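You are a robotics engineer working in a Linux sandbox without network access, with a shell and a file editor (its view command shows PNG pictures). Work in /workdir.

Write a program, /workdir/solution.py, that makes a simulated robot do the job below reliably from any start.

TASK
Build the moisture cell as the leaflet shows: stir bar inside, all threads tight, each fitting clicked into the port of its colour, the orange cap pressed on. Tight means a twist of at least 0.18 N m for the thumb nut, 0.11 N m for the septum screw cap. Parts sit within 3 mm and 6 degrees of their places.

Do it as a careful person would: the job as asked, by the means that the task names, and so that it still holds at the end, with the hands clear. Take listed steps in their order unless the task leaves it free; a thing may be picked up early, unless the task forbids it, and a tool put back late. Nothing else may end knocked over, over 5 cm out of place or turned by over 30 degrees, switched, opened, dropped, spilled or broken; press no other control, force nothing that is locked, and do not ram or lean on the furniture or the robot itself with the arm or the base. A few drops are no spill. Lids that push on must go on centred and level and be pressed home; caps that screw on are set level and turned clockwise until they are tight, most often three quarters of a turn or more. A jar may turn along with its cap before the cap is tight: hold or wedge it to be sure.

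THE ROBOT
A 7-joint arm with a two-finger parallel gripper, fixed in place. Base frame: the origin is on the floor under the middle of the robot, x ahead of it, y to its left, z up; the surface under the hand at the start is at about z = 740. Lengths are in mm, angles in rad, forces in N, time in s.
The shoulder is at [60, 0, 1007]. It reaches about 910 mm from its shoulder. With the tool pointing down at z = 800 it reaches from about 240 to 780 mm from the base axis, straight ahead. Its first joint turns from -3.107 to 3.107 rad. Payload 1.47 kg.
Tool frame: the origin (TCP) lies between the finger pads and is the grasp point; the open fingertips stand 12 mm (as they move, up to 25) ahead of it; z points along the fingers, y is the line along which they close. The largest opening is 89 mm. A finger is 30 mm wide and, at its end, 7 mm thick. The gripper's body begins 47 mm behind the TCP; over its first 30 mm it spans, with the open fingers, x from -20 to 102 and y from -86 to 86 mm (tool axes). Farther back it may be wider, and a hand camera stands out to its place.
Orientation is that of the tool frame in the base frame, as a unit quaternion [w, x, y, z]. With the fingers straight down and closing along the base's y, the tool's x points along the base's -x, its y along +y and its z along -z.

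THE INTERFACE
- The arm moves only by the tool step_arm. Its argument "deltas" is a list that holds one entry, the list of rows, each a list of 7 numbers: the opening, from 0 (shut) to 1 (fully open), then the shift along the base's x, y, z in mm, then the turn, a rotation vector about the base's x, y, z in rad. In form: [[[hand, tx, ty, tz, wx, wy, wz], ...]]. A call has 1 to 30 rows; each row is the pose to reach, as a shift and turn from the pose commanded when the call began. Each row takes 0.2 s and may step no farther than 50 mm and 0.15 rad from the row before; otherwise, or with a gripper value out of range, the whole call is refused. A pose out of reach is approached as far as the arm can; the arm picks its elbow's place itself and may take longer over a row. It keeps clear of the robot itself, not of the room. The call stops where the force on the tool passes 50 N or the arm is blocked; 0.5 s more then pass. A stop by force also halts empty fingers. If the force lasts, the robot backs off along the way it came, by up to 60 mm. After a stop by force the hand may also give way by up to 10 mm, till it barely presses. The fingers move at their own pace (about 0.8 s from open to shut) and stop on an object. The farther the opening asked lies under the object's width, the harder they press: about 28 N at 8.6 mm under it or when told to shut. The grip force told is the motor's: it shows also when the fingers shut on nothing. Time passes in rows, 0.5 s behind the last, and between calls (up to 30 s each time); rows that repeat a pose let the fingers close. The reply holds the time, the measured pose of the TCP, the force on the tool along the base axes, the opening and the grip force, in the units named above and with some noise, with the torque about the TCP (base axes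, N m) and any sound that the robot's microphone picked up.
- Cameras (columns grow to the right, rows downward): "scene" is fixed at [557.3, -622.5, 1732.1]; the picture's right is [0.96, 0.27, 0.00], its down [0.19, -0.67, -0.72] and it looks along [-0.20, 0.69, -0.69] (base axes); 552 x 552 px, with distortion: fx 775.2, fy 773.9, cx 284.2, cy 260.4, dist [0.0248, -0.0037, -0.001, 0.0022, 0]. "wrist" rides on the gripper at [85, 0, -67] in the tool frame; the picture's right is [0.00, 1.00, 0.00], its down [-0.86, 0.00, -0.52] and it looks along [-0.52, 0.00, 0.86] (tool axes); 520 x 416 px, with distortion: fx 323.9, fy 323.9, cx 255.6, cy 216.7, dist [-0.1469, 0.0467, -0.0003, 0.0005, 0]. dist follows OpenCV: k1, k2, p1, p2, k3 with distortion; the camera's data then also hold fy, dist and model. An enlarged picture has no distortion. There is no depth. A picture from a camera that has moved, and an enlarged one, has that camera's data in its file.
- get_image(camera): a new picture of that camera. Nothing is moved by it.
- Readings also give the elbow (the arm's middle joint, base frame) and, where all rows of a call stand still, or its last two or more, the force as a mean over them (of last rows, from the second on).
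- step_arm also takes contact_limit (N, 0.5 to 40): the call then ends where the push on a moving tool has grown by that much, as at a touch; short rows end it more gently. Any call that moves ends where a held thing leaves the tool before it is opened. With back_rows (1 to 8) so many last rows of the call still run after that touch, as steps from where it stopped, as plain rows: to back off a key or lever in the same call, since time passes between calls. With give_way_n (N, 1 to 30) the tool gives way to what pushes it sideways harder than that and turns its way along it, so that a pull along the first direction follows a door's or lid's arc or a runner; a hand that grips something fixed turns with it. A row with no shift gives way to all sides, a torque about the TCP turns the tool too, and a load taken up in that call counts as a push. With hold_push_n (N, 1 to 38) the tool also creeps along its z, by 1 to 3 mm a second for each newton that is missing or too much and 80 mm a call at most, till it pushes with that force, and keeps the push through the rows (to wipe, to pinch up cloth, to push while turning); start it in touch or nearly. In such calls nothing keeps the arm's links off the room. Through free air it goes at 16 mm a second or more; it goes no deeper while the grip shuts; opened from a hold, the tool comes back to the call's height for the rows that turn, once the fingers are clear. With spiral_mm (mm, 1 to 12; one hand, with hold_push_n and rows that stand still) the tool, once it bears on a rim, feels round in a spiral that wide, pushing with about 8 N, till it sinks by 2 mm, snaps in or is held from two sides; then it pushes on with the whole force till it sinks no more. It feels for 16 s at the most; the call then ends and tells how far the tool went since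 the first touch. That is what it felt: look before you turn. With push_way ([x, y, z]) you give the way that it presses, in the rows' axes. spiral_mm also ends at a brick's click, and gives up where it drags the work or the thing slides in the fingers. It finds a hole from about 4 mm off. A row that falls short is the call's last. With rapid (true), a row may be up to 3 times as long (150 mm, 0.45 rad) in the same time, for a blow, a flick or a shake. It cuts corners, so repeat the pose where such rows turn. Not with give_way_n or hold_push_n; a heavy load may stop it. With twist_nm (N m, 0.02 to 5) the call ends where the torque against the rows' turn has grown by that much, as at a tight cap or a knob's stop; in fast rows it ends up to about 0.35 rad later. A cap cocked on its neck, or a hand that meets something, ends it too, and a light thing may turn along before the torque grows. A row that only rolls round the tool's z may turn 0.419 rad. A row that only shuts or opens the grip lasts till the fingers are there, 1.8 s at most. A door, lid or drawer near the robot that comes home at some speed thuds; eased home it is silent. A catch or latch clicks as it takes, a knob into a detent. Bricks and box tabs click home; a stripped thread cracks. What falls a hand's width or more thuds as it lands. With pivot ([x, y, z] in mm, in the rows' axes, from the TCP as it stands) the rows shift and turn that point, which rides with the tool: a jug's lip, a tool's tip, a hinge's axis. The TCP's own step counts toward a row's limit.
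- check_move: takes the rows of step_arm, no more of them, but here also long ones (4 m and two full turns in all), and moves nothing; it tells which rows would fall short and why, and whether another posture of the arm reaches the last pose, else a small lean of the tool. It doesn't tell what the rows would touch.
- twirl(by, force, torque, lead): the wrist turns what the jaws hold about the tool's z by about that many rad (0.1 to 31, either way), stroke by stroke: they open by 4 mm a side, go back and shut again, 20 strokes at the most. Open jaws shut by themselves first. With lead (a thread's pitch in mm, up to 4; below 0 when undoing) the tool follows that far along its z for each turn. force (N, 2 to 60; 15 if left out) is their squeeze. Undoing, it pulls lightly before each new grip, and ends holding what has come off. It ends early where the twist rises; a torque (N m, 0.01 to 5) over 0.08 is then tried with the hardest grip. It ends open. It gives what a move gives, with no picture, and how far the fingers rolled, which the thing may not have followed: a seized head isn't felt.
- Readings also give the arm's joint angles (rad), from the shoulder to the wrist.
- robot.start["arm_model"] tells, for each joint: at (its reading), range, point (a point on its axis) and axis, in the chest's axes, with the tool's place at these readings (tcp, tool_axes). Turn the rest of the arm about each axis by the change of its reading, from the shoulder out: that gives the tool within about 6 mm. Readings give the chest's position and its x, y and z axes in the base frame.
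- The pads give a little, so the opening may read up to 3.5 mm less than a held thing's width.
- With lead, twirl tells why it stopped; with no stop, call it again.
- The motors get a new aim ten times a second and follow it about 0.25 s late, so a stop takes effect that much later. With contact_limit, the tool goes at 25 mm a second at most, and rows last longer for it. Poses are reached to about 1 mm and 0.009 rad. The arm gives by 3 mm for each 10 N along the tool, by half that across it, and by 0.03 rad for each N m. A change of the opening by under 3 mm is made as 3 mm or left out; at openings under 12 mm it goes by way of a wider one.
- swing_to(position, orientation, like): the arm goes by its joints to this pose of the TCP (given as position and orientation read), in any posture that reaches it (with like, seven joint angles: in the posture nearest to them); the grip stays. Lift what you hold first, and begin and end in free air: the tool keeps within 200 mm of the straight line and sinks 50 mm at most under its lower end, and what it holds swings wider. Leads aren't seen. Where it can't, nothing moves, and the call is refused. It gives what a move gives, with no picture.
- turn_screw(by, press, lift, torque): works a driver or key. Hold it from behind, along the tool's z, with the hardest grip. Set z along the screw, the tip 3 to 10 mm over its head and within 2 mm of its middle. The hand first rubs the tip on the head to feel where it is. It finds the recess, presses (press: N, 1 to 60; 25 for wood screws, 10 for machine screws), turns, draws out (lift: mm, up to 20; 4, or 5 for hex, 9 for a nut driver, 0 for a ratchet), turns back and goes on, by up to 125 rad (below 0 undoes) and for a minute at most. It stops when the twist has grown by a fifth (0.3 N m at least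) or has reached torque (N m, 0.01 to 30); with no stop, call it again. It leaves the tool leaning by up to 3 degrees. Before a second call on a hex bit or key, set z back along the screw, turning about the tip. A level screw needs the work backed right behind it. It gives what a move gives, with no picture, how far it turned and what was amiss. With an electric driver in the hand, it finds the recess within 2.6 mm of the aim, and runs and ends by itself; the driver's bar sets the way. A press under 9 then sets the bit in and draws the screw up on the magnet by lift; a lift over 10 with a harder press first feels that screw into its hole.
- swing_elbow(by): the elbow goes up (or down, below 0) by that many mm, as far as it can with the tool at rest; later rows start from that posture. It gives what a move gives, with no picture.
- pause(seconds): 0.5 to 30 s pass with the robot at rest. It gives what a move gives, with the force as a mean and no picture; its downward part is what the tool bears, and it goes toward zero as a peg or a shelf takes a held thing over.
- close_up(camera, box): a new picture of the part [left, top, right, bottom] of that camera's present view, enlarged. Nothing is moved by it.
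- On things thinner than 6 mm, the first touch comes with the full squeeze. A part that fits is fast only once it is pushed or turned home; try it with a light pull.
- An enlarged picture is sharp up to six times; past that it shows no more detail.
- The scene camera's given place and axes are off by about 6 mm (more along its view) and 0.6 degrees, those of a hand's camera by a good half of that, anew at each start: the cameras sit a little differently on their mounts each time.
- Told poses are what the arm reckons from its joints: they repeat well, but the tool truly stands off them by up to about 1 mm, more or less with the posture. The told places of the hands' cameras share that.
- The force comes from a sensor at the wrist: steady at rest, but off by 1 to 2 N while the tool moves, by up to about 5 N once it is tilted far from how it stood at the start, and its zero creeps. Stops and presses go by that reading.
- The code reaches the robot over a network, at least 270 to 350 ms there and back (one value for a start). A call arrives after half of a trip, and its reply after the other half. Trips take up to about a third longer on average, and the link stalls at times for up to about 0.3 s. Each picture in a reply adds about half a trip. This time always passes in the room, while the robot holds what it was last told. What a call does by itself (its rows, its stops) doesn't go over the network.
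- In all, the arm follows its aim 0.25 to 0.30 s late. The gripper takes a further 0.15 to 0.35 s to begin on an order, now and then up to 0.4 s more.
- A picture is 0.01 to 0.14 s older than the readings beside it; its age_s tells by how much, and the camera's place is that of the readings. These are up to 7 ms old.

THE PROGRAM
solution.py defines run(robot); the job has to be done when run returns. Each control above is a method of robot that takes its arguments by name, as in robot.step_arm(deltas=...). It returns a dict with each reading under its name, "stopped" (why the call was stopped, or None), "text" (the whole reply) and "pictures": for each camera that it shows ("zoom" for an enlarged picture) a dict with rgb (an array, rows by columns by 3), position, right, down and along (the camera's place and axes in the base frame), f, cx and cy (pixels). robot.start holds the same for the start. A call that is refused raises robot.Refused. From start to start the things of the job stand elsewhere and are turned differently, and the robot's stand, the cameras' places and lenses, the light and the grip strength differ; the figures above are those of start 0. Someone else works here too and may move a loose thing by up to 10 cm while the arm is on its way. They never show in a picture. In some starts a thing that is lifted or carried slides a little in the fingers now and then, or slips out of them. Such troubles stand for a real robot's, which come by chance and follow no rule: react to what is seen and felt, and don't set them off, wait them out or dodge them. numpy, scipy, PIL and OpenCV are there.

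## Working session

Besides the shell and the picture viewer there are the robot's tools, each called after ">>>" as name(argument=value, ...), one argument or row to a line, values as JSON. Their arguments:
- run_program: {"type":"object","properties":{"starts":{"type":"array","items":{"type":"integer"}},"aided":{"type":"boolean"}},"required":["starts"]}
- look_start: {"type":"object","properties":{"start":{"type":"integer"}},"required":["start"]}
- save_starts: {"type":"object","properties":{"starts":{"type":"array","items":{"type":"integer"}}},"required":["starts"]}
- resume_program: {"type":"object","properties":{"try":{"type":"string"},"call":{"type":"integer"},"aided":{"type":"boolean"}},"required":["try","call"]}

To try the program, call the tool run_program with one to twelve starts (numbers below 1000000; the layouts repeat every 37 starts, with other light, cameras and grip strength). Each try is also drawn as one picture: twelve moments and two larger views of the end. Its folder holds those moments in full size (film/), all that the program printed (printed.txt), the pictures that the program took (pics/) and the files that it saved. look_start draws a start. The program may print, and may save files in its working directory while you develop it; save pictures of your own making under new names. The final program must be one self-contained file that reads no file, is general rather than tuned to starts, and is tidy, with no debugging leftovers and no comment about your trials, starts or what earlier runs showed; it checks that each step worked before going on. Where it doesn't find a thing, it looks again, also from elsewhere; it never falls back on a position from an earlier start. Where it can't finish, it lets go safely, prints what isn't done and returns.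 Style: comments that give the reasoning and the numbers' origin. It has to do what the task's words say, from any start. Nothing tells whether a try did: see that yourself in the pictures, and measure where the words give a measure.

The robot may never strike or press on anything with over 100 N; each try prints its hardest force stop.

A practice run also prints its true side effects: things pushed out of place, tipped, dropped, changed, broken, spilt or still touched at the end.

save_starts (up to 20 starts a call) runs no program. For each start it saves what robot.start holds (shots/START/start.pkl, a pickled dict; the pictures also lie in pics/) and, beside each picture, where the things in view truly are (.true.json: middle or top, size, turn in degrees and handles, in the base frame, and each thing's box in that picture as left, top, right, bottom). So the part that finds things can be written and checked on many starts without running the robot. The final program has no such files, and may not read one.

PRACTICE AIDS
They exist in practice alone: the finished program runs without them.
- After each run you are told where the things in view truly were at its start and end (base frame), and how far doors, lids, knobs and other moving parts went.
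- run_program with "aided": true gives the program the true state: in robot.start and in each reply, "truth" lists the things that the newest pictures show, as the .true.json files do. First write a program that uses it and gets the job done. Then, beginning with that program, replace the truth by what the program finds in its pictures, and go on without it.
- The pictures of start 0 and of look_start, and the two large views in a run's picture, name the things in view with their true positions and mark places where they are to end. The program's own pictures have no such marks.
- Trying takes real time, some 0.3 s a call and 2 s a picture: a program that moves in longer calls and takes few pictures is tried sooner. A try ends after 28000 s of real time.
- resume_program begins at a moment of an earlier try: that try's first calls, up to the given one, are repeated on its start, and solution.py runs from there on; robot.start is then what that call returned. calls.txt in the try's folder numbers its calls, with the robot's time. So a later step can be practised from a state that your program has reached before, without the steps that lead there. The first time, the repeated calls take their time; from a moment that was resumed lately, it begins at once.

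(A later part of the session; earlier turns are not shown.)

>>> run_program(
  starts=[351,352,353,354,355,356,357,358,359,360,361,362],
)

```text
start 351: the program ran to its end; ended at 1374 s after 539 calls; force stops 0; side effects: none; picture: runs/046_start351/film.png
truly, at the start (base frame, mm): glass cell middle [515.0, 130.0, 776.0], turned 61.0 degrees; cell stir bar middle [532.0, 279.0, 744.0], turned 177.0 degrees; seal ring middle [363.0, 282.0, 746.0], turned -96.0 degrees; cell lid middle [308.0, -110.0, 754.0], turned 114.0 degrees; septum middle [383.0, 12.0, 748.0], turned 27.0 degrees; sieve cartridge middle [286.0, -257.0, 748.0], turned -7.0 degrees; thumb nut middle [594.0, -26.0, 748.0], turned 89.0 degrees; thumb nut middle [563.0, 38.0, 748.0], turned -124.0 degrees; septum screw cap middle [613.0, 151.0, 750.0], turned 22.0 degrees; platinum electrode middle [490.0, -319.0, 798.0], turned -86.0 degrees; dosing tip middle [497.0, -419.0, 795.0], turned -86.0 degrees; drain tube middle [494.0, -369.0, 795.0], turned -86.0 degrees; port stopper middle [580.0, -453.0, 748.0], turned 173.0 degrees; drying tube middle [563.0, -287.0, 750.0], turned -75.0 degrees; drying tube cap middle [424.0, -550.0, 753.0], turned 62.0 degrees; sieve stand middle [286.0, -324.0, 753.0], turned -96.0 degrees
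truly, at the end (base frame, mm): glass cell middle [479.0, -150.0, 811.0], turned 36.0 degrees; cell lid middle [479.0, -150.0, 864.0], turned -90.0 degrees; septum middle [479.0, -151.0, 879.0], turned -170.0 degrees; thumb nut middle [498.0, -86.0, 868.0], turned -14.0 degrees; thumb nut middle [498.0, -214.0, 868.0], turned 87.0 degrees; septum screw cap middle [479.0, -150.0, 880.0], turned -136.0 degrees; platinum electrode middle [488.0, -124.0, 862.0], turned 124.0 degrees; dosing tip middle [488.0, -177.0, 859.0], turned -37.0 degrees; drain tube middle [456.0, -134.0, 859.0], turned -128.0 degrees; port stopper middle [456.0, -167.0, 877.0], turned -120.0 degrees; drying tube middle [507.0, -150.0, 885.0], turned 48.0 degrees; drying tube cap middle [507.0, -150.0, 922.0], turned 25.0 degrees; electrode holder stand middle [493.0, -369.0, 772.0], turned -86.0 degrees; moisture cell leaflet middle [765.0, -114.0, 873.0], turned -98.0 degrees; sieve stand middle [286.0, -324.0, 753.0], turned -96.0 degrees; septum stand middle [393.0, 110.0, 747.0], turned -90.0 degrees
Trying again: the arm stopped on its way (the held thing left the tool; the commanded pose is now the measured one).
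Trying again: the fingers did not close on the septum screw cap.
The moisture cell is built.

start 352: the program ran to its end; ended at 1152 s after 408 calls; force stops 0; side effects: none; picture: runs/046_start352/film.png
truly, at the start (base frame, mm): glass cell middle [353.0, 487.0, 776.0], turned -41.0 degrees; cell stir bar middle [292.0, 536.0, 744.0], turned -104.0 degrees; seal ring middle [201.0, 621.0, 746.0], turned 9.0 degrees; cell lid middle [369.0, 231.0, 754.0], turned 66.0 degrees; septum middle [516.0, 437.0, 748.0], turned -5.0 degrees; sieve cartridge middle [635.0, 412.0, 769.0], turned 9.0 degrees; thumb nut middle [501.0, 532.0, 748.0], turned 75.0 degrees; thumb nut middle [287.0, 337.0, 748.0], turned -133.0 degrees; septum screw cap middle [139.0, 528.0, 750.0], turned 169.0 degrees; platinum electrode middle [667.0, 289.0, 798.0], turned -57.0 degrees; dosing tip middle [721.0, 205.0, 795.0], turned -57.0 degrees; drain tube middle [694.0, 247.0, 795.0], turned -57.0 degrees; port stopper middle [761.0, 48.0, 748.0], turned -145.0 degrees; drying tube middle [619.0, 199.0, 750.0], turned -130.0 degrees; drying tube cap middle [689.0, -2.0, 753.0], turned 102.0 degrees; sieve stand middle [490.0, 80.0, 753.0], turned -45.0 degrees
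truly, at the end (base frame, mm): glass cell middle [479.0, 338.0, 811.0], turned -44.0 degrees; cell lid middle [480.0, 338.0, 864.0], turned -45.0 degrees; septum middle [481.0, 338.0, 879.0], turned -10.0 degrees; thumb nut middle [448.0, 397.0, 868.0], turned -6.0 degrees; thumb nut middle [539.0, 307.0, 868.0], turned -164.0 degrees; septum screw cap middle [480.0, 338.0, 880.0], turned 40.0 degrees; platinum electrode middle [468.0, 363.0, 862.0], turned 102.0 degrees; dosing tip middle [505.0, 326.0, 859.0], turned -153.0 degrees; drain tube middle [453.0, 334.0, 859.0], turned 100.0 degrees; port stopper middle [476.0, 311.0, 878.0], turned -76.0 degrees; drying tube middle [500.0, 358.0, 885.0], turned -165.0 degrees; drying tube cap middle [500.0, 358.0, 922.0], turned 166.0 degrees; electrode holder stand middle [693.0, 247.0, 772.0], turned -57.0 degrees; sieve stand middle [490.0, 80.0, 753.0], turned -45.0 degrees; septum stand middle [235.0, 462.0, 747.0], turned -45.0 degrees; moisture cell leaflet middle [617.0, 623.0, 873.0], turned -47.0 degrees
The moisture cell is built.

start 353: the program ran to its end; ended at 110 s after 51 calls; force stops 0; side effects: none; picture: runs/046_start353/film.png
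truly, at the start (base frame, mm): glass cell middle [240.0, 587.0, 776.0], turned -105.0 degrees; cell stir bar middle [205.0, 516.0, 744.0], turned 63.0 degrees; seal ring middle [139.0, 757.0, 746.0], turned -156.0 degrees; cell lid middle [244.0, 292.0, 754.0], turned 131.0 degrees; septum middle [194.0, 457.0, 748.0], turned 24.0 degrees; sieve cartridge middle [368.0, 212.0, 769.0], turned -53.0 degrees; thumb nut middle [20.0, 485.0, 748.0], turned -177.0 degrees; thumb nut middle [-99.0, 638.0, 748.0], turned -167.0 degrees; septum screw cap middle [31.0, 639.0, 750.0], turned 101.0 degrees; platinum electrode middle [525.0, 262.0, 798.0], turned -45.0 degrees; dosing tip middle [596.0, 192.0, 795.0], turned -45.0 degrees; drain tube middle [560.0, 227.0, 795.0], turned -45.0 degrees; port stopper middle [593.0, 310.0, 748.0], turned 47.0 degrees; drying tube middle [514.0, 111.0, 750.0], turned -145.0 degrees; drying tube cap middle [479.0, 331.0, 753.0], turned -76.0 degrees; sieve stand middle [349.0, 151.0, 753.0], turned -45.0 degrees
truly, at the end (base frame, mm): glass cell middle [240.0, 587.0, 776.0], turned -108.0 degrees; cell stir bar middle [205.0, 516.0, 744.0], turned 63.0 degrees; seal ring middle [139.0, 757.0, 746.0], turned -156.0 degrees; cell lid middle [244.0, 292.0, 754.0], turned 131.0 degrees; septum middle [194.0, 457.0, 748.0], turned 24.0 degrees; sieve cartridge middle [368.0, 212.0, 769.0], turned -53.0 degrees; thumb nut middle [20.0, 485.0, 748.0], turned -177.0 degrees; thumb nut middle [-99.0, 638.0, 748.0], turned -167.0 degrees; septum screw cap middle [31.0, 639.0, 750.0], turned 101.0 degrees; platinum electrode middle [525.0, 262.0, 798.0], turned -45.0 degrees; dosing tip middle [596.0, 192.0, 795.0], turned -45.0 degrees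; drain tube middle [560.0, 227.0, 795.0], turned -45.0 degrees; port stopper middle [593.0, 310.0, 748.0], turned 47.0 degrees; drying tube middle [514.0, 111.0, 750.0], turned -145.0 degrees; drying tube cap middle [479.0, 331.0, 753.0], turned -76.0 degrees; septum stand middle [94.0, 532.0, 747.0], turned -45.0 degrees
Stopped: 'NoneType' object is not callable. Not done: glass cell, stir bar, seal ring, lid, thumb nut, thumb nut, septum, septum screw cap, drying tube, sieve cartridge, orange cap, dosing tip, electrode, port stopper, drain tube.

start 354: the program ran to its end; ended at 1419 s after 538 calls; force stops 0; side effects: none; picture: runs/046_start354/film.png
truly, at the start (base frame, mm): glass cell middle [269.0, 375.0, 776.0], turned 0.0 degrees; cell stir bar middle [419.0, 620.0, 744.0], turned 87.0 degrees; seal ring middle [124.0, 742.0, 746.0], turned 165.0 degrees; cell lid middle [410.0, 257.0, 754.0], turned -46.0 degrees; septum middle [390.0, 643.0, 748.0], turned -152.0 degrees; sieve cartridge middle [587.0, 300.0, 769.0], turned 136.0 degrees; thumb nut middle [562.0, 266.0, 748.0], turned -155.0 degrees; thumb nut middle [180.0, 476.0, 748.0], turned 160.0 degrees; septum screw cap middle [339.0, 543.0, 750.0], turned -148.0 degrees; platinum electrode middle [652.0, 262.0, 798.0], turned -39.0 degrees; dosing tip middle [729.0, 199.0, 795.0], turned -39.0 degrees; drain tube middle [691.0, 230.0, 795.0], turned -39.0 degrees; port stopper middle [630.0, 450.0, 748.0], turned 49.0 degrees; drying tube middle [643.0, 374.0, 750.0], turned -170.0 degrees; drying tube cap middle [839.0, 320.0, 753.0], turned 164.0 degrees; sieve stand middle [490.0, 151.0, 753.0], turned -45.0 degrees
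truly, at the end (base frame, mm): glass cell middle [480.0, 408.0, 811.0], turned -4.0 degrees; cell lid middle [480.0, 409.0, 864.0], turned -45.0 degrees; thumb nut middle [448.0, 468.0, 868.0], turned -174.0 degrees; thumb nut middle [539.0, 378.0, 868.0], turned 64.0 degrees; septum screw cap middle [480.0, 409.0, 880.0], turned 114.0 degrees; platinum electrode middle [467.0, 434.0, 862.0], turned -104.0 degrees; dosing tip middle [504.0, 396.0, 859.0], turned 27.0 degrees; drain tube middle [452.0, 404.0, 859.0], turned -12.0 degrees; port stopper middle [475.0, 381.0, 877.0], turned 165.0 degrees; drying tube middle [499.0, 428.0, 885.0], turned -68.0 degrees; drying tube cap middle [499.0, 428.0, 922.0], turned -72.0 degrees; moisture cell leaflet middle [667.0, 628.0, 873.0], turned -45.0 degrees; septum stand middle [235.0, 532.0, 747.0], turned -45.0 degrees; sieve stand middle [490.0, 151.0, 753.0], turned -45.0 degrees; electrode holder stand middle [690.0, 230.0, 772.0], turned -39.0 degrees; stopper stand middle [621.0, 168.0, 754.0], turned -45.0 degrees
Trying again: the fingers did not close on the port stopper.
The moisture cell is built.

start 355: the program ran to its end; ended at 1159 s after 443 calls; force stops 0; side effects: none; picture: runs/046_start355/film.png
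truly, at the start (base frame, mm): glass cell middle [39.0, 570.0, 776.0], turned 35.0 degrees; cell stir bar middle [177.0, 676.0, 744.0], turned 9.0 degrees; seal ring middle [318.0, 634.0, 746.0], turned -57.0 degrees; cell lid middle [371.0, 237.0, 754.0], turned 33.0 degrees; septum middle [459.0, 550.0, 748.0], turned 49.0 degrees; sieve cartridge middle [494.0, 72.0, 769.0], turned 85.0 degrees; thumb nut middle [275.0, 326.0, 748.0], turned 62.0 degrees; thumb nut middle [306.0, 385.0, 748.0], turned 95.0 degrees; septum screw cap middle [364.0, 506.0, 750.0], turned 9.0 degrees; platinum electrode middle [606.0, 238.0, 798.0], turned -39.0 degrees; dosing tip middle [683.0, 175.0, 795.0], turned -39.0 degrees; drain tube middle [644.0, 206.0, 795.0], turned -39.0 degrees; port stopper middle [501.0, 223.0, 748.0], turned 97.0 degrees; drying tube middle [707.0, 269.0, 750.0], turned 166.0 degrees; drying tube cap middle [535.0, -5.0, 753.0], turned 64.0 degrees; septum stand middle [200.0, 497.0, 747.0], turned -45.0 degrees
truly, at the end (base frame, mm): glass cell middle [445.0, 374.0, 811.0], turned -17.0 degrees; seal ring middle [445.0, 375.0, 844.0], turned -5.0 degrees; cell lid middle [444.0, 374.0, 864.0], turned -45.0 degrees; thumb nut middle [503.0, 342.0, 868.0], turned 54.0 degrees; thumb nut middle [413.0, 433.0, 868.0], turned 47.0 degrees; septum screw cap middle [444.0, 374.0, 880.0], turned 2.0 degrees; platinum electrode middle [431.0, 399.0, 862.0], turned -57.0 degrees; dosing tip middle [469.0, 361.0, 859.0], turned 126.0 degrees; drain tube middle [416.0, 369.0, 859.0], turned 31.0 degrees; port stopper middle [440.0, 346.0, 877.0], turned -68.0 degrees; drying tube middle [464.0, 394.0, 885.0], turned -2.0 degrees; drying tube cap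 middle [464.0, 394.0, 922.0], turned 117.0 degrees; septum stand middle [200.0, 497.0, 747.0], turned -45.0 degrees; moisture cell leaflet middle [608.0, 621.0, 873.0], turned -43.0 degrees; sieve stand middle [455.0, 115.0, 753.0], turned -45.0 degrees; electrode holder stand middle [643.0, 206.0, 772.0], turned -39.0 degrees
The moisture cell is built.

start 356: the program ran to its end; ended at 227 s after 105 calls; force stops 0; side effects: none; picture: runs/046_start356/film.png
truly, at the start (base frame, mm): glass cell middle [365.0, 623.0, 776.0], turned 60.0 degrees; cell stir bar middle [136.0, 515.0, 744.0], turned -177.0 degrees; seal ring middle [122.0, 666.0, 746.0], turned 113.0 degrees; cell lid middle [289.0, 387.0, 754.0], turned -140.0 degrees; septum middle [429.0, 362.0, 748.0], turned -140.0 degrees; sieve cartridge middle [687.0, 77.0, 769.0], turned -136.0 degrees; thumb nut middle [489.0, 268.0, 748.0], turned -14.0 degrees; thumb nut middle [573.0, 506.0, 748.0], turned -111.0 degrees; septum screw cap middle [25.0, 545.0, 750.0], turned 29.0 degrees; platinum electrode middle [672.0, 248.0, 798.0], turned -52.0 degrees; dosing tip middle [734.0, 170.0, 795.0], turned -52.0 degrees; drain tube middle [703.0, 209.0, 795.0], turned -52.0 degrees; port stopper middle [650.0, 51.0, 748.0], turned -12.0 degrees; drying tube middle [564.0, 308.0, 750.0], turned -72.0 degrees; drying tube cap middle [418.0, 184.0, 753.0], turned 3.0 degrees; sieve stand middle [490.0, 151.0, 753.0], turned -45.0 degrees
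truly, at the end (base frame, mm): glass cell middle [364.0, 623.0, 776.0], turned 59.0 degrees; cell stir bar middle [136.0, 515.0, 744.0], turned -177.0 degrees; seal ring middle [122.0, 666.0, 746.0], turned 113.0 degrees; cell lid middle [289.0, 387.0, 754.0], turned -140.0 degrees; septum middle [715.0, -88.0, 747.0], turned 83.0 degrees; sieve cartridge middle [687.0, 77.0, 769.0], turned -136.0 degrees; thumb nut middle [489.0, 268.0, 748.0], turned -14.0 degrees; thumb nut middle [573.0, 506.0, 748.0], turned -111.0 degrees; septum screw cap middle [25.0, 545.0, 750.0], turned 29.0 degrees; platinum electrode middle [672.0, 248.0, 798.0], turned -52.0 degrees; dosing tip middle [734.0, 170.0, 795.0], turned -52.0 degrees; drain tube middle [703.0, 209.0, 795.0], turned -52.0 degrees; port stopper middle [650.0, 51.0, 748.0], turned -12.0 degrees; drying tube middle [564.0, 308.0, 750.0], turned -72.0 degrees; drying tube cap middle [418.0, 184.0, 753.0], turned 3.0 degrees; septum stand middle [235.0, 532.0, 747.0], turned -45.0 degrees
Stopped: 'NoneType' object is not callable. Not done: glass cell, stir bar, seal ring, lid, thumb nut, thumb nut, septum, septum screw cap, drying tube, sieve cartridge, orange cap, dosing tip, electrode, port stopper, drain tube.

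start 357: the program ran to its end; ended at 1392 s after 549 calls; force stops 0; side effects: none; picture: runs/046_start357/film.png
truly, at the start (base frame, mm): glass cell middle [619.0, 315.0, 776.0], turned 74.0 degrees; cell stir bar middle [403.0, 257.0, 744.0], turned 2.0 degrees; seal ring middle [508.0, 506.0, 746.0], turned 38.0 degrees; cell lid middle [372.0, 79.0, 754.0], turned -99.0 degrees; septum middle [659.0, 232.0, 748.0], turned -105.0 degrees; sieve cartridge middle [625.0, 83.0, 769.0], turned -167.0 degrees; thumb nut middle [598.0, 155.0, 748.0], turned -144.0 degrees; thumb nut middle [325.0, 273.0, 748.0], turned 95.0 degrees; septum screw cap middle [363.0, 387.0, 750.0], turned 163.0 degrees; platinum electrode middle [612.0, -174.0, 798.0], turned -98.0 degrees; dosing tip middle [598.0, -273.0, 795.0], turned -98.0 degrees; drain tube middle [605.0, -223.0, 795.0], turned -98.0 degrees; port stopper middle [368.0, -244.0, 748.0], turned 102.0 degrees; drying tube middle [317.0, -39.0, 750.0], turned 36.0 degrees; drying tube cap middle [555.0, -78.0, 753.0], turned 30.0 degrees; sieve stand middle [353.0, -140.0, 753.0], turned -90.0 degrees
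truly, at the end (base frame, mm): glass cell middle [528.0, 51.0, 811.0], turned -119.0 degrees; cell lid middle [529.0, 50.0, 864.0], turned -90.0 degrees; thumb nut middle [548.0, 114.0, 868.0], turned -13.0 degrees; thumb nut middle [548.0, -14.0, 868.0], turned 48.0 degrees; septum screw cap middle [529.0, 50.0, 880.0], turned 125.0 degrees; platinum electrode middle [538.0, 77.0, 862.0], turned -153.0 degrees; dosing tip middle [538.0, 24.0, 859.0], turned 56.0 degrees; drain tube middle [506.0, 67.0, 859.0], turned -48.0 degrees; port stopper middle [506.0, 34.0, 878.0], turned -120.0 degrees; drying tube middle [557.0, 50.0, 885.0], turned -91.0 degrees; drying tube cap middle [557.0, 50.0, 922.0], turned 132.0 degrees; sieve stand middle [353.0, -140.0, 753.0], turned -90.0 degrees; septum stand middle [443.0, 310.0, 747.0], turned -90.0 degrees; moisture cell leaflet middle [830.0, 134.0, 873.0], turned -91.0 degrees; stopper stand middle [458.0, -220.0, 754.0], turned -90.0 degrees; electrode holder stand middle [604.0, -223.0, 772.0], turned -98.0 degrees
Trying again: the fingers met something on their way to the stir bar.
Trying again: the fingers met something on their way to the stir bar.
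Trying again: the fingers met something on their way to the stir bar.
Trying again: the fingers met something on their way to the stir bar.
The moisture cell is built.

start 358: the program ran to its end; ended at 1161 s after 432 calls; force stops 0; side effects: none; picture: runs/046_start358/film.png
truly, at the start (base frame, mm): glass cell middle [506.0, 55.0, 776.0], turned 85.0 degrees; cell stir bar middle [271.0, 119.0, 744.0], turned 169.0 degrees; seal ring middle [537.0, 220.0, 746.0], turned -157.0 degrees; cell lid middle [329.0, -146.0, 754.0], turned 14.0 degrees; septum middle [292.0, 70.0, 748.0], turned 41.0 degrees; sieve cartridge middle [599.0, -162.0, 769.0], turned 43.0 degrees; thumb nut middle [339.0, 24.0, 748.0], turned 97.0 degrees; thumb nut middle [620.0, 69.0, 748.0], turned 41.0 degrees; septum screw cap middle [294.0, 190.0, 750.0], turned -152.0 degrees; platinum electrode middle [563.0, -278.0, 798.0], turned -109.0 degrees; dosing tip middle [531.0, -373.0, 795.0], turned -109.0 degrees; drain tube middle [547.0, -326.0, 795.0], turned -109.0 degrees; port stopper middle [316.0, -49.0, 748.0], turned -14.0 degrees; drying tube middle [242.0, -276.0, 751.0], turned 120.0 degrees; drying tube cap middle [308.0, -353.0, 753.0], turned 124.0 degrees; septum stand middle [393.0, 160.0, 747.0], turned -90.0 degrees
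truly, at the end (base frame, mm): glass cell middle [478.0, -100.0, 811.0], turned -3.0 degrees; cell lid middle [478.0, -100.0, 864.0], turned -90.0 degrees; thumb nut middle [498.0, -164.0, 868.0], turned -2.0 degrees; thumb nut middle [498.0, -36.0, 868.0], turned 16.0 degrees; septum screw cap middle [478.0, -100.0, 880.0], turned 14.0 degrees; platinum electrode middle [487.0, -73.0, 862.0], turned -21.0 degrees; dosing tip middle [487.0, -126.0, 859.0], turned 163.0 degrees; drain tube middle [455.0, -83.0, 859.0], turned 71.0 degrees; port stopper middle [456.0, -116.0, 878.0], turned -150.0 degrees; drying tube middle [506.0, -99.0, 885.0], turned 12.0 degrees; drying tube cap middle [506.0, -99.0, 922.0], turned 83.0 degrees; electrode holder stand middle [547.0, -326.0, 772.0], turned -109.0 degrees; sieve stand middle [304.0, -282.0, 753.0], turned -92.0 degrees; septum stand middle [393.0, 160.0, 747.0], turned -90.0 degrees; moisture cell leaflet middle [781.0, -91.0, 873.0], turned -97.0 degrees; stopper stand middle [408.0, -370.0, 754.0], turned -90.0 degrees
The moisture cell is built.

start 359: the program ran to its end; ended at 1861 s after 757 calls; force stops 0; side effects: none; picture: runs/046_start359/film.png
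truly, at the start (base frame, mm): glass cell middle [305.0, 552.0, 776.0], turned -145.0 degrees; cell stir bar middle [211.0, 407.0, 744.0], turned 61.0 degrees; seal ring middle [393.0, 732.0, 746.0], turned 140.0 degrees; cell lid middle [285.0, 313.0, 754.0], turned -55.0 degrees; septum middle [143.0, 611.0, 748.0], turned -170.0 degrees; sieve cartridge middle [748.0, 102.0, 769.0], turned -36.0 degrees; thumb nut middle [436.0, 216.0, 748.0], turned -170.0 degrees; thumb nut middle [39.0, 582.0, 748.0], turned -136.0 degrees; septum screw cap middle [513.0, 486.0, 750.0], turned 138.0 degrees; platinum electrode middle [593.0, 256.0, 798.0], turned -41.0 degrees; dosing tip middle [668.0, 189.0, 795.0], turned -41.0 degrees; drain tube middle [630.0, 223.0, 795.0], turned -41.0 degrees; port stopper middle [582.0, 43.0, 748.0], turned -5.0 degrees; drying tube middle [778.0, 191.0, 750.0], turned -137.0 degrees; drying tube cap middle [673.0, 277.0, 753.0], turned -7.0 degrees; sieve stand middle [455.0, 115.0, 753.0], turned -45.0 degrees
truly, at the end (base frame, mm): cell lid middle [444.0, 374.0, 864.0], turned -45.0 degrees; sieve cartridge middle [1031.0, 293.0, 748.0], turned -154.0 degrees; thumb nut middle [503.0, 342.0, 868.0], turned -162.0 degrees; thumb nut middle [413.0, 433.0, 868.0], turned 176.0 degrees; septum screw cap middle [444.0, 374.0, 880.0], turned 118.0 degrees; platinum electrode middle [593.0, 256.0, 798.0], turned -41.0 degrees; dosing tip middle [668.0, 189.0, 795.0], turned -41.0 degrees; drain tube middle [630.0, 223.0, 795.0], turned -41.0 degrees; drying tube middle [464.0, 394.0, 885.0], turned -4.0 degrees; drying tube cap middle [673.0, 277.0, 753.0], turned -7.0 degrees; septum stand middle [200.0, 497.0, 747.0], turned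 -45.0 degrees
Trying again: the arm stopped on its way (the held thing left the tool; the commanded pose is now the measured one).
Trying again: the sieve cartridge was not found.
Trying again: the sieve cartridge was not found.
Trying again: the sieve cartridge was not found.
Trying again: the sieve cartridge was not found.
Trying again: the sieve cartridge was not found.
Stopped: the sieve cartridge was not found. Not done: sieve cartridge, orange cap, dosing tip, electrode, port stopper, drain tube.

start 360: the program ran to its end; ended at 1256 s after 490 calls; force stops 0; side effects: none; picture: runs/046_start360/film.png
truly, at the start (base frame, mm): glass cell middle [230.0, 554.0, 776.0], turned -141.0 degrees; cell stir bar middle [10.0, 492.0, 744.0], turned -26.0 degrees; seal ring middle [142.0, 712.0, 746.0], turned -148.0 degrees; cell lid middle [198.0, 328.0, 754.0], turned -48.0 degrees; septum middle [-52.0, 480.0, 748.0], turned -100.0 degrees; sieve cartridge middle [316.0, 331.0, 769.0], turned -80.0 degrees; thumb nut middle [54.0, 435.0, 748.0], turned -43.0 degrees; thumb nut middle [415.0, 476.0, 748.0], turned -102.0 degrees; septum screw cap middle [347.0, 571.0, 750.0], turned 77.0 degrees; platinum electrode middle [586.0, 211.0, 798.0], turned -56.0 degrees; dosing tip middle [641.0, 128.0, 795.0], turned -56.0 degrees; drain tube middle [613.0, 169.0, 795.0], turned -56.0 degrees; port stopper middle [661.0, 258.0, 748.0], turned 79.0 degrees; drying tube middle [433.0, 65.0, 751.0], turned -133.0 degrees; drying tube cap middle [524.0, 261.0, 753.0], turned 153.0 degrees; stopper stand middle [457.0, 181.0, 754.0], turned -39.0 degrees
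truly, at the end (base frame, mm): glass cell middle [374.0, 374.0, 811.0], turned -172.0 degrees; cell stir bar middle [380.0, 363.0, 783.0], turned 36.0 degrees; seal ring middle [375.0, 374.0, 844.0], turned 74.0 degrees; cell lid middle [373.0, 373.0, 864.0], turned -45.0 degrees; thumb nut middle [433.0, 342.0, 868.0], turned -127.0 degrees; thumb nut middle [342.0, 433.0, 868.0], turned -80.0 degrees; septum screw cap middle [373.0, 373.0, 880.0], turned 13.0 degrees; platinum electrode middle [361.0, 398.0, 862.0], turned 149.0 degrees; dosing tip middle [398.0, 360.0, 859.0], turned -32.0 degrees; drain tube middle [346.0, 369.0, 859.0], turned -127.0 degrees; port stopper middle [369.0, 345.0, 877.0], turned -106.0 degrees; drying tube middle [393.0, 393.0, 885.0], turned -139.0 degrees; drying tube cap middle [393.0, 393.0, 922.0], turned 154.0 degrees; stopper stand middle [457.0, 181.0, 754.0], turned -39.0 degrees; sieve stand middle [384.0, 115.0, 753.0], turned -45.0 degrees; moisture cell leaflet middle [503.0, 642.0, 873.0], turned -36.0 degrees
Trying again: the arm stopped on its way (the held thing left the tool; the commanded pose is now the measured one).
The moisture cell is built.

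start 361: the program ran to its end; ended at 711 s after 225 calls; force stops 0; side effects: none; picture: runs/046_start361/film.png
truly, at the start (base frame, mm): glass cell middle [595.0, 201.0, 776.0], turned 96.0 degrees; cell stir bar middle [288.0, 306.0, 744.0], turned 129.0 degrees; seal ring middle [516.0, 356.0, 746.0], turned 94.0 degrees; cell lid middle [319.0, -39.0, 754.0], turned -103.0 degrees; septum middle [526.0, 276.0, 748.0], turned -138.0 degrees; sieve cartridge middle [383.0, -154.0, 769.0], turned 52.0 degrees; thumb nut middle [262.0, 128.0, 748.0], turned 180.0 degrees; thumb nut middle [542.0, 95.0, 748.0], turned -58.0 degrees; septum screw cap middle [448.0, 113.0, 750.0], turned -137.0 degrees; platinum electrode middle [497.0, -294.0, 798.0], turned -74.0 degrees; dosing tip middle [524.0, -391.0, 795.0], turned -74.0 degrees; drain tube middle [510.0, -342.0, 795.0], turned -74.0 degrees; port stopper middle [599.0, -345.0, 748.0], turned 89.0 degrees; drying tube middle [287.0, -148.0, 750.0], turned -17.0 degrees; drying tube cap middle [303.0, -358.0, 753.0], turned 26.0 degrees; sieve stand middle [303.0, -240.0, 753.0], turned -90.0 degrees
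truly, at the end (base frame, mm): glass cell middle [479.0, -50.0, 811.0], turned 61.0 degrees; cell stir bar middle [478.0, -58.0, 783.0], turned 169.0 degrees; cell lid middle [479.0, -50.0, 864.0], turned -90.0 degrees; sieve cartridge middle [383.0, -154.0, 769.0], turned 52.0 degrees; septum screw cap middle [449.0, 112.0, 750.0], turned -133.0 degrees; drying tube middle [287.0, -148.0, 750.0], turned -17.0 degrees; drying tube cap middle [303.0, -358.0, 753.0], turned 26.0 degrees; septum stand middle [393.0, 210.0, 747.0], turned -90.0 degrees; sieve stand middle [303.0, -240.0, 753.0], turned -90.0 degrees; moisture cell leaflet middle [771.0, -144.0, 873.0], turned -81.0 degrees; stopper stand middle [408.0, -320.0, 754.0], turned -90.0 degrees
Stopped: 'NoneType' object is not callable. Not done: septum screw cap, drying tube, sieve cartridge, orange cap, dosing tip, electrode, port stopper, drain tube.

start 362: the program ran to its end; ended at 1315 s after 521 calls; force stops 0; side effects: none; picture: runs/046_start362/film.png
truly, at the start (base frame, mm): glass cell middle [384.0, 450.0, 776.0], turned 37.0 degrees; cell stir bar middle [594.0, 353.0, 744.0], turned -121.0 degrees; seal ring middle [354.0, 740.0, 746.0], turned -172.0 degrees; cell lid middle [406.0, 206.0, 754.0], turned 149.0 degrees; septum middle [244.0, 519.0, 748.0], turned -72.0 degrees; sieve cartridge middle [567.0, 155.0, 769.0], turned 175.0 degrees; thumb nut middle [508.0, 446.0, 748.0], turned 63.0 degrees; thumb nut middle [453.0, 402.0, 748.0], turned 98.0 degrees; septum screw cap middle [224.0, 336.0, 750.0], turned -89.0 degrees; platinum electrode middle [666.0, 244.0, 798.0], turned -72.0 degrees; dosing tip middle [697.0, 149.0, 795.0], turned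 -72.0 degrees; drain tube middle [682.0, 196.0, 795.0], turned -72.0 degrees; port stopper middle [608.0, 394.0, 748.0], turned 59.0 degrees; drying tube middle [679.0, 313.0, 750.0], turned -62.0 degrees; drying tube cap middle [749.0, -62.0, 753.0], turned -122.0 degrees; sieve stand middle [525.0, 45.0, 753.0], turned -45.0 degrees
truly, at the end (base frame, mm): glass cell middle [515.0, 304.0, 811.0], turned 18.0 degrees; cell lid middle [515.0, 303.0, 864.0], turned -45.0 degrees; thumb nut middle [484.0, 362.0, 868.0], turned 51.0 degrees; thumb nut middle [574.0, 272.0, 868.0], turned -14.0 degrees; septum screw cap middle [515.0, 303.0, 880.0], turned 57.0 degrees; platinum electrode middle [503.0, 328.0, 862.0], turned 128.0 degrees; dosing tip middle [540.0, 291.0, 859.0], turned -42.0 degrees; drain tube middle [488.0, 299.0, 859.0], turned -131.0 degrees; port stopper middle [511.0, 276.0, 877.0], turned 1.0 degrees; drying tube middle [535.0, 323.0, 886.0], turned -54.0 degrees; drying tube cap middle [535.0, 323.0, 922.0], turned 9.0 degrees; electrode holder stand middle [681.0, 196.0, 772.0], turned -72.0 degrees; moisture cell leaflet middle [673.0, 536.0, 873.0], turned -44.0 degrees; septum stand middle [271.0, 426.0, 747.0], turned -45.0 degrees; sieve stand middle [525.0, 45.0, 753.0], turned -45.0 degrees; stopper stand middle [656.0, 62.0, 754.0], turned -45.0 degrees
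Trying again: swing_to was refused: it found no way there; nothing moved.
The moisture cell is built.
```

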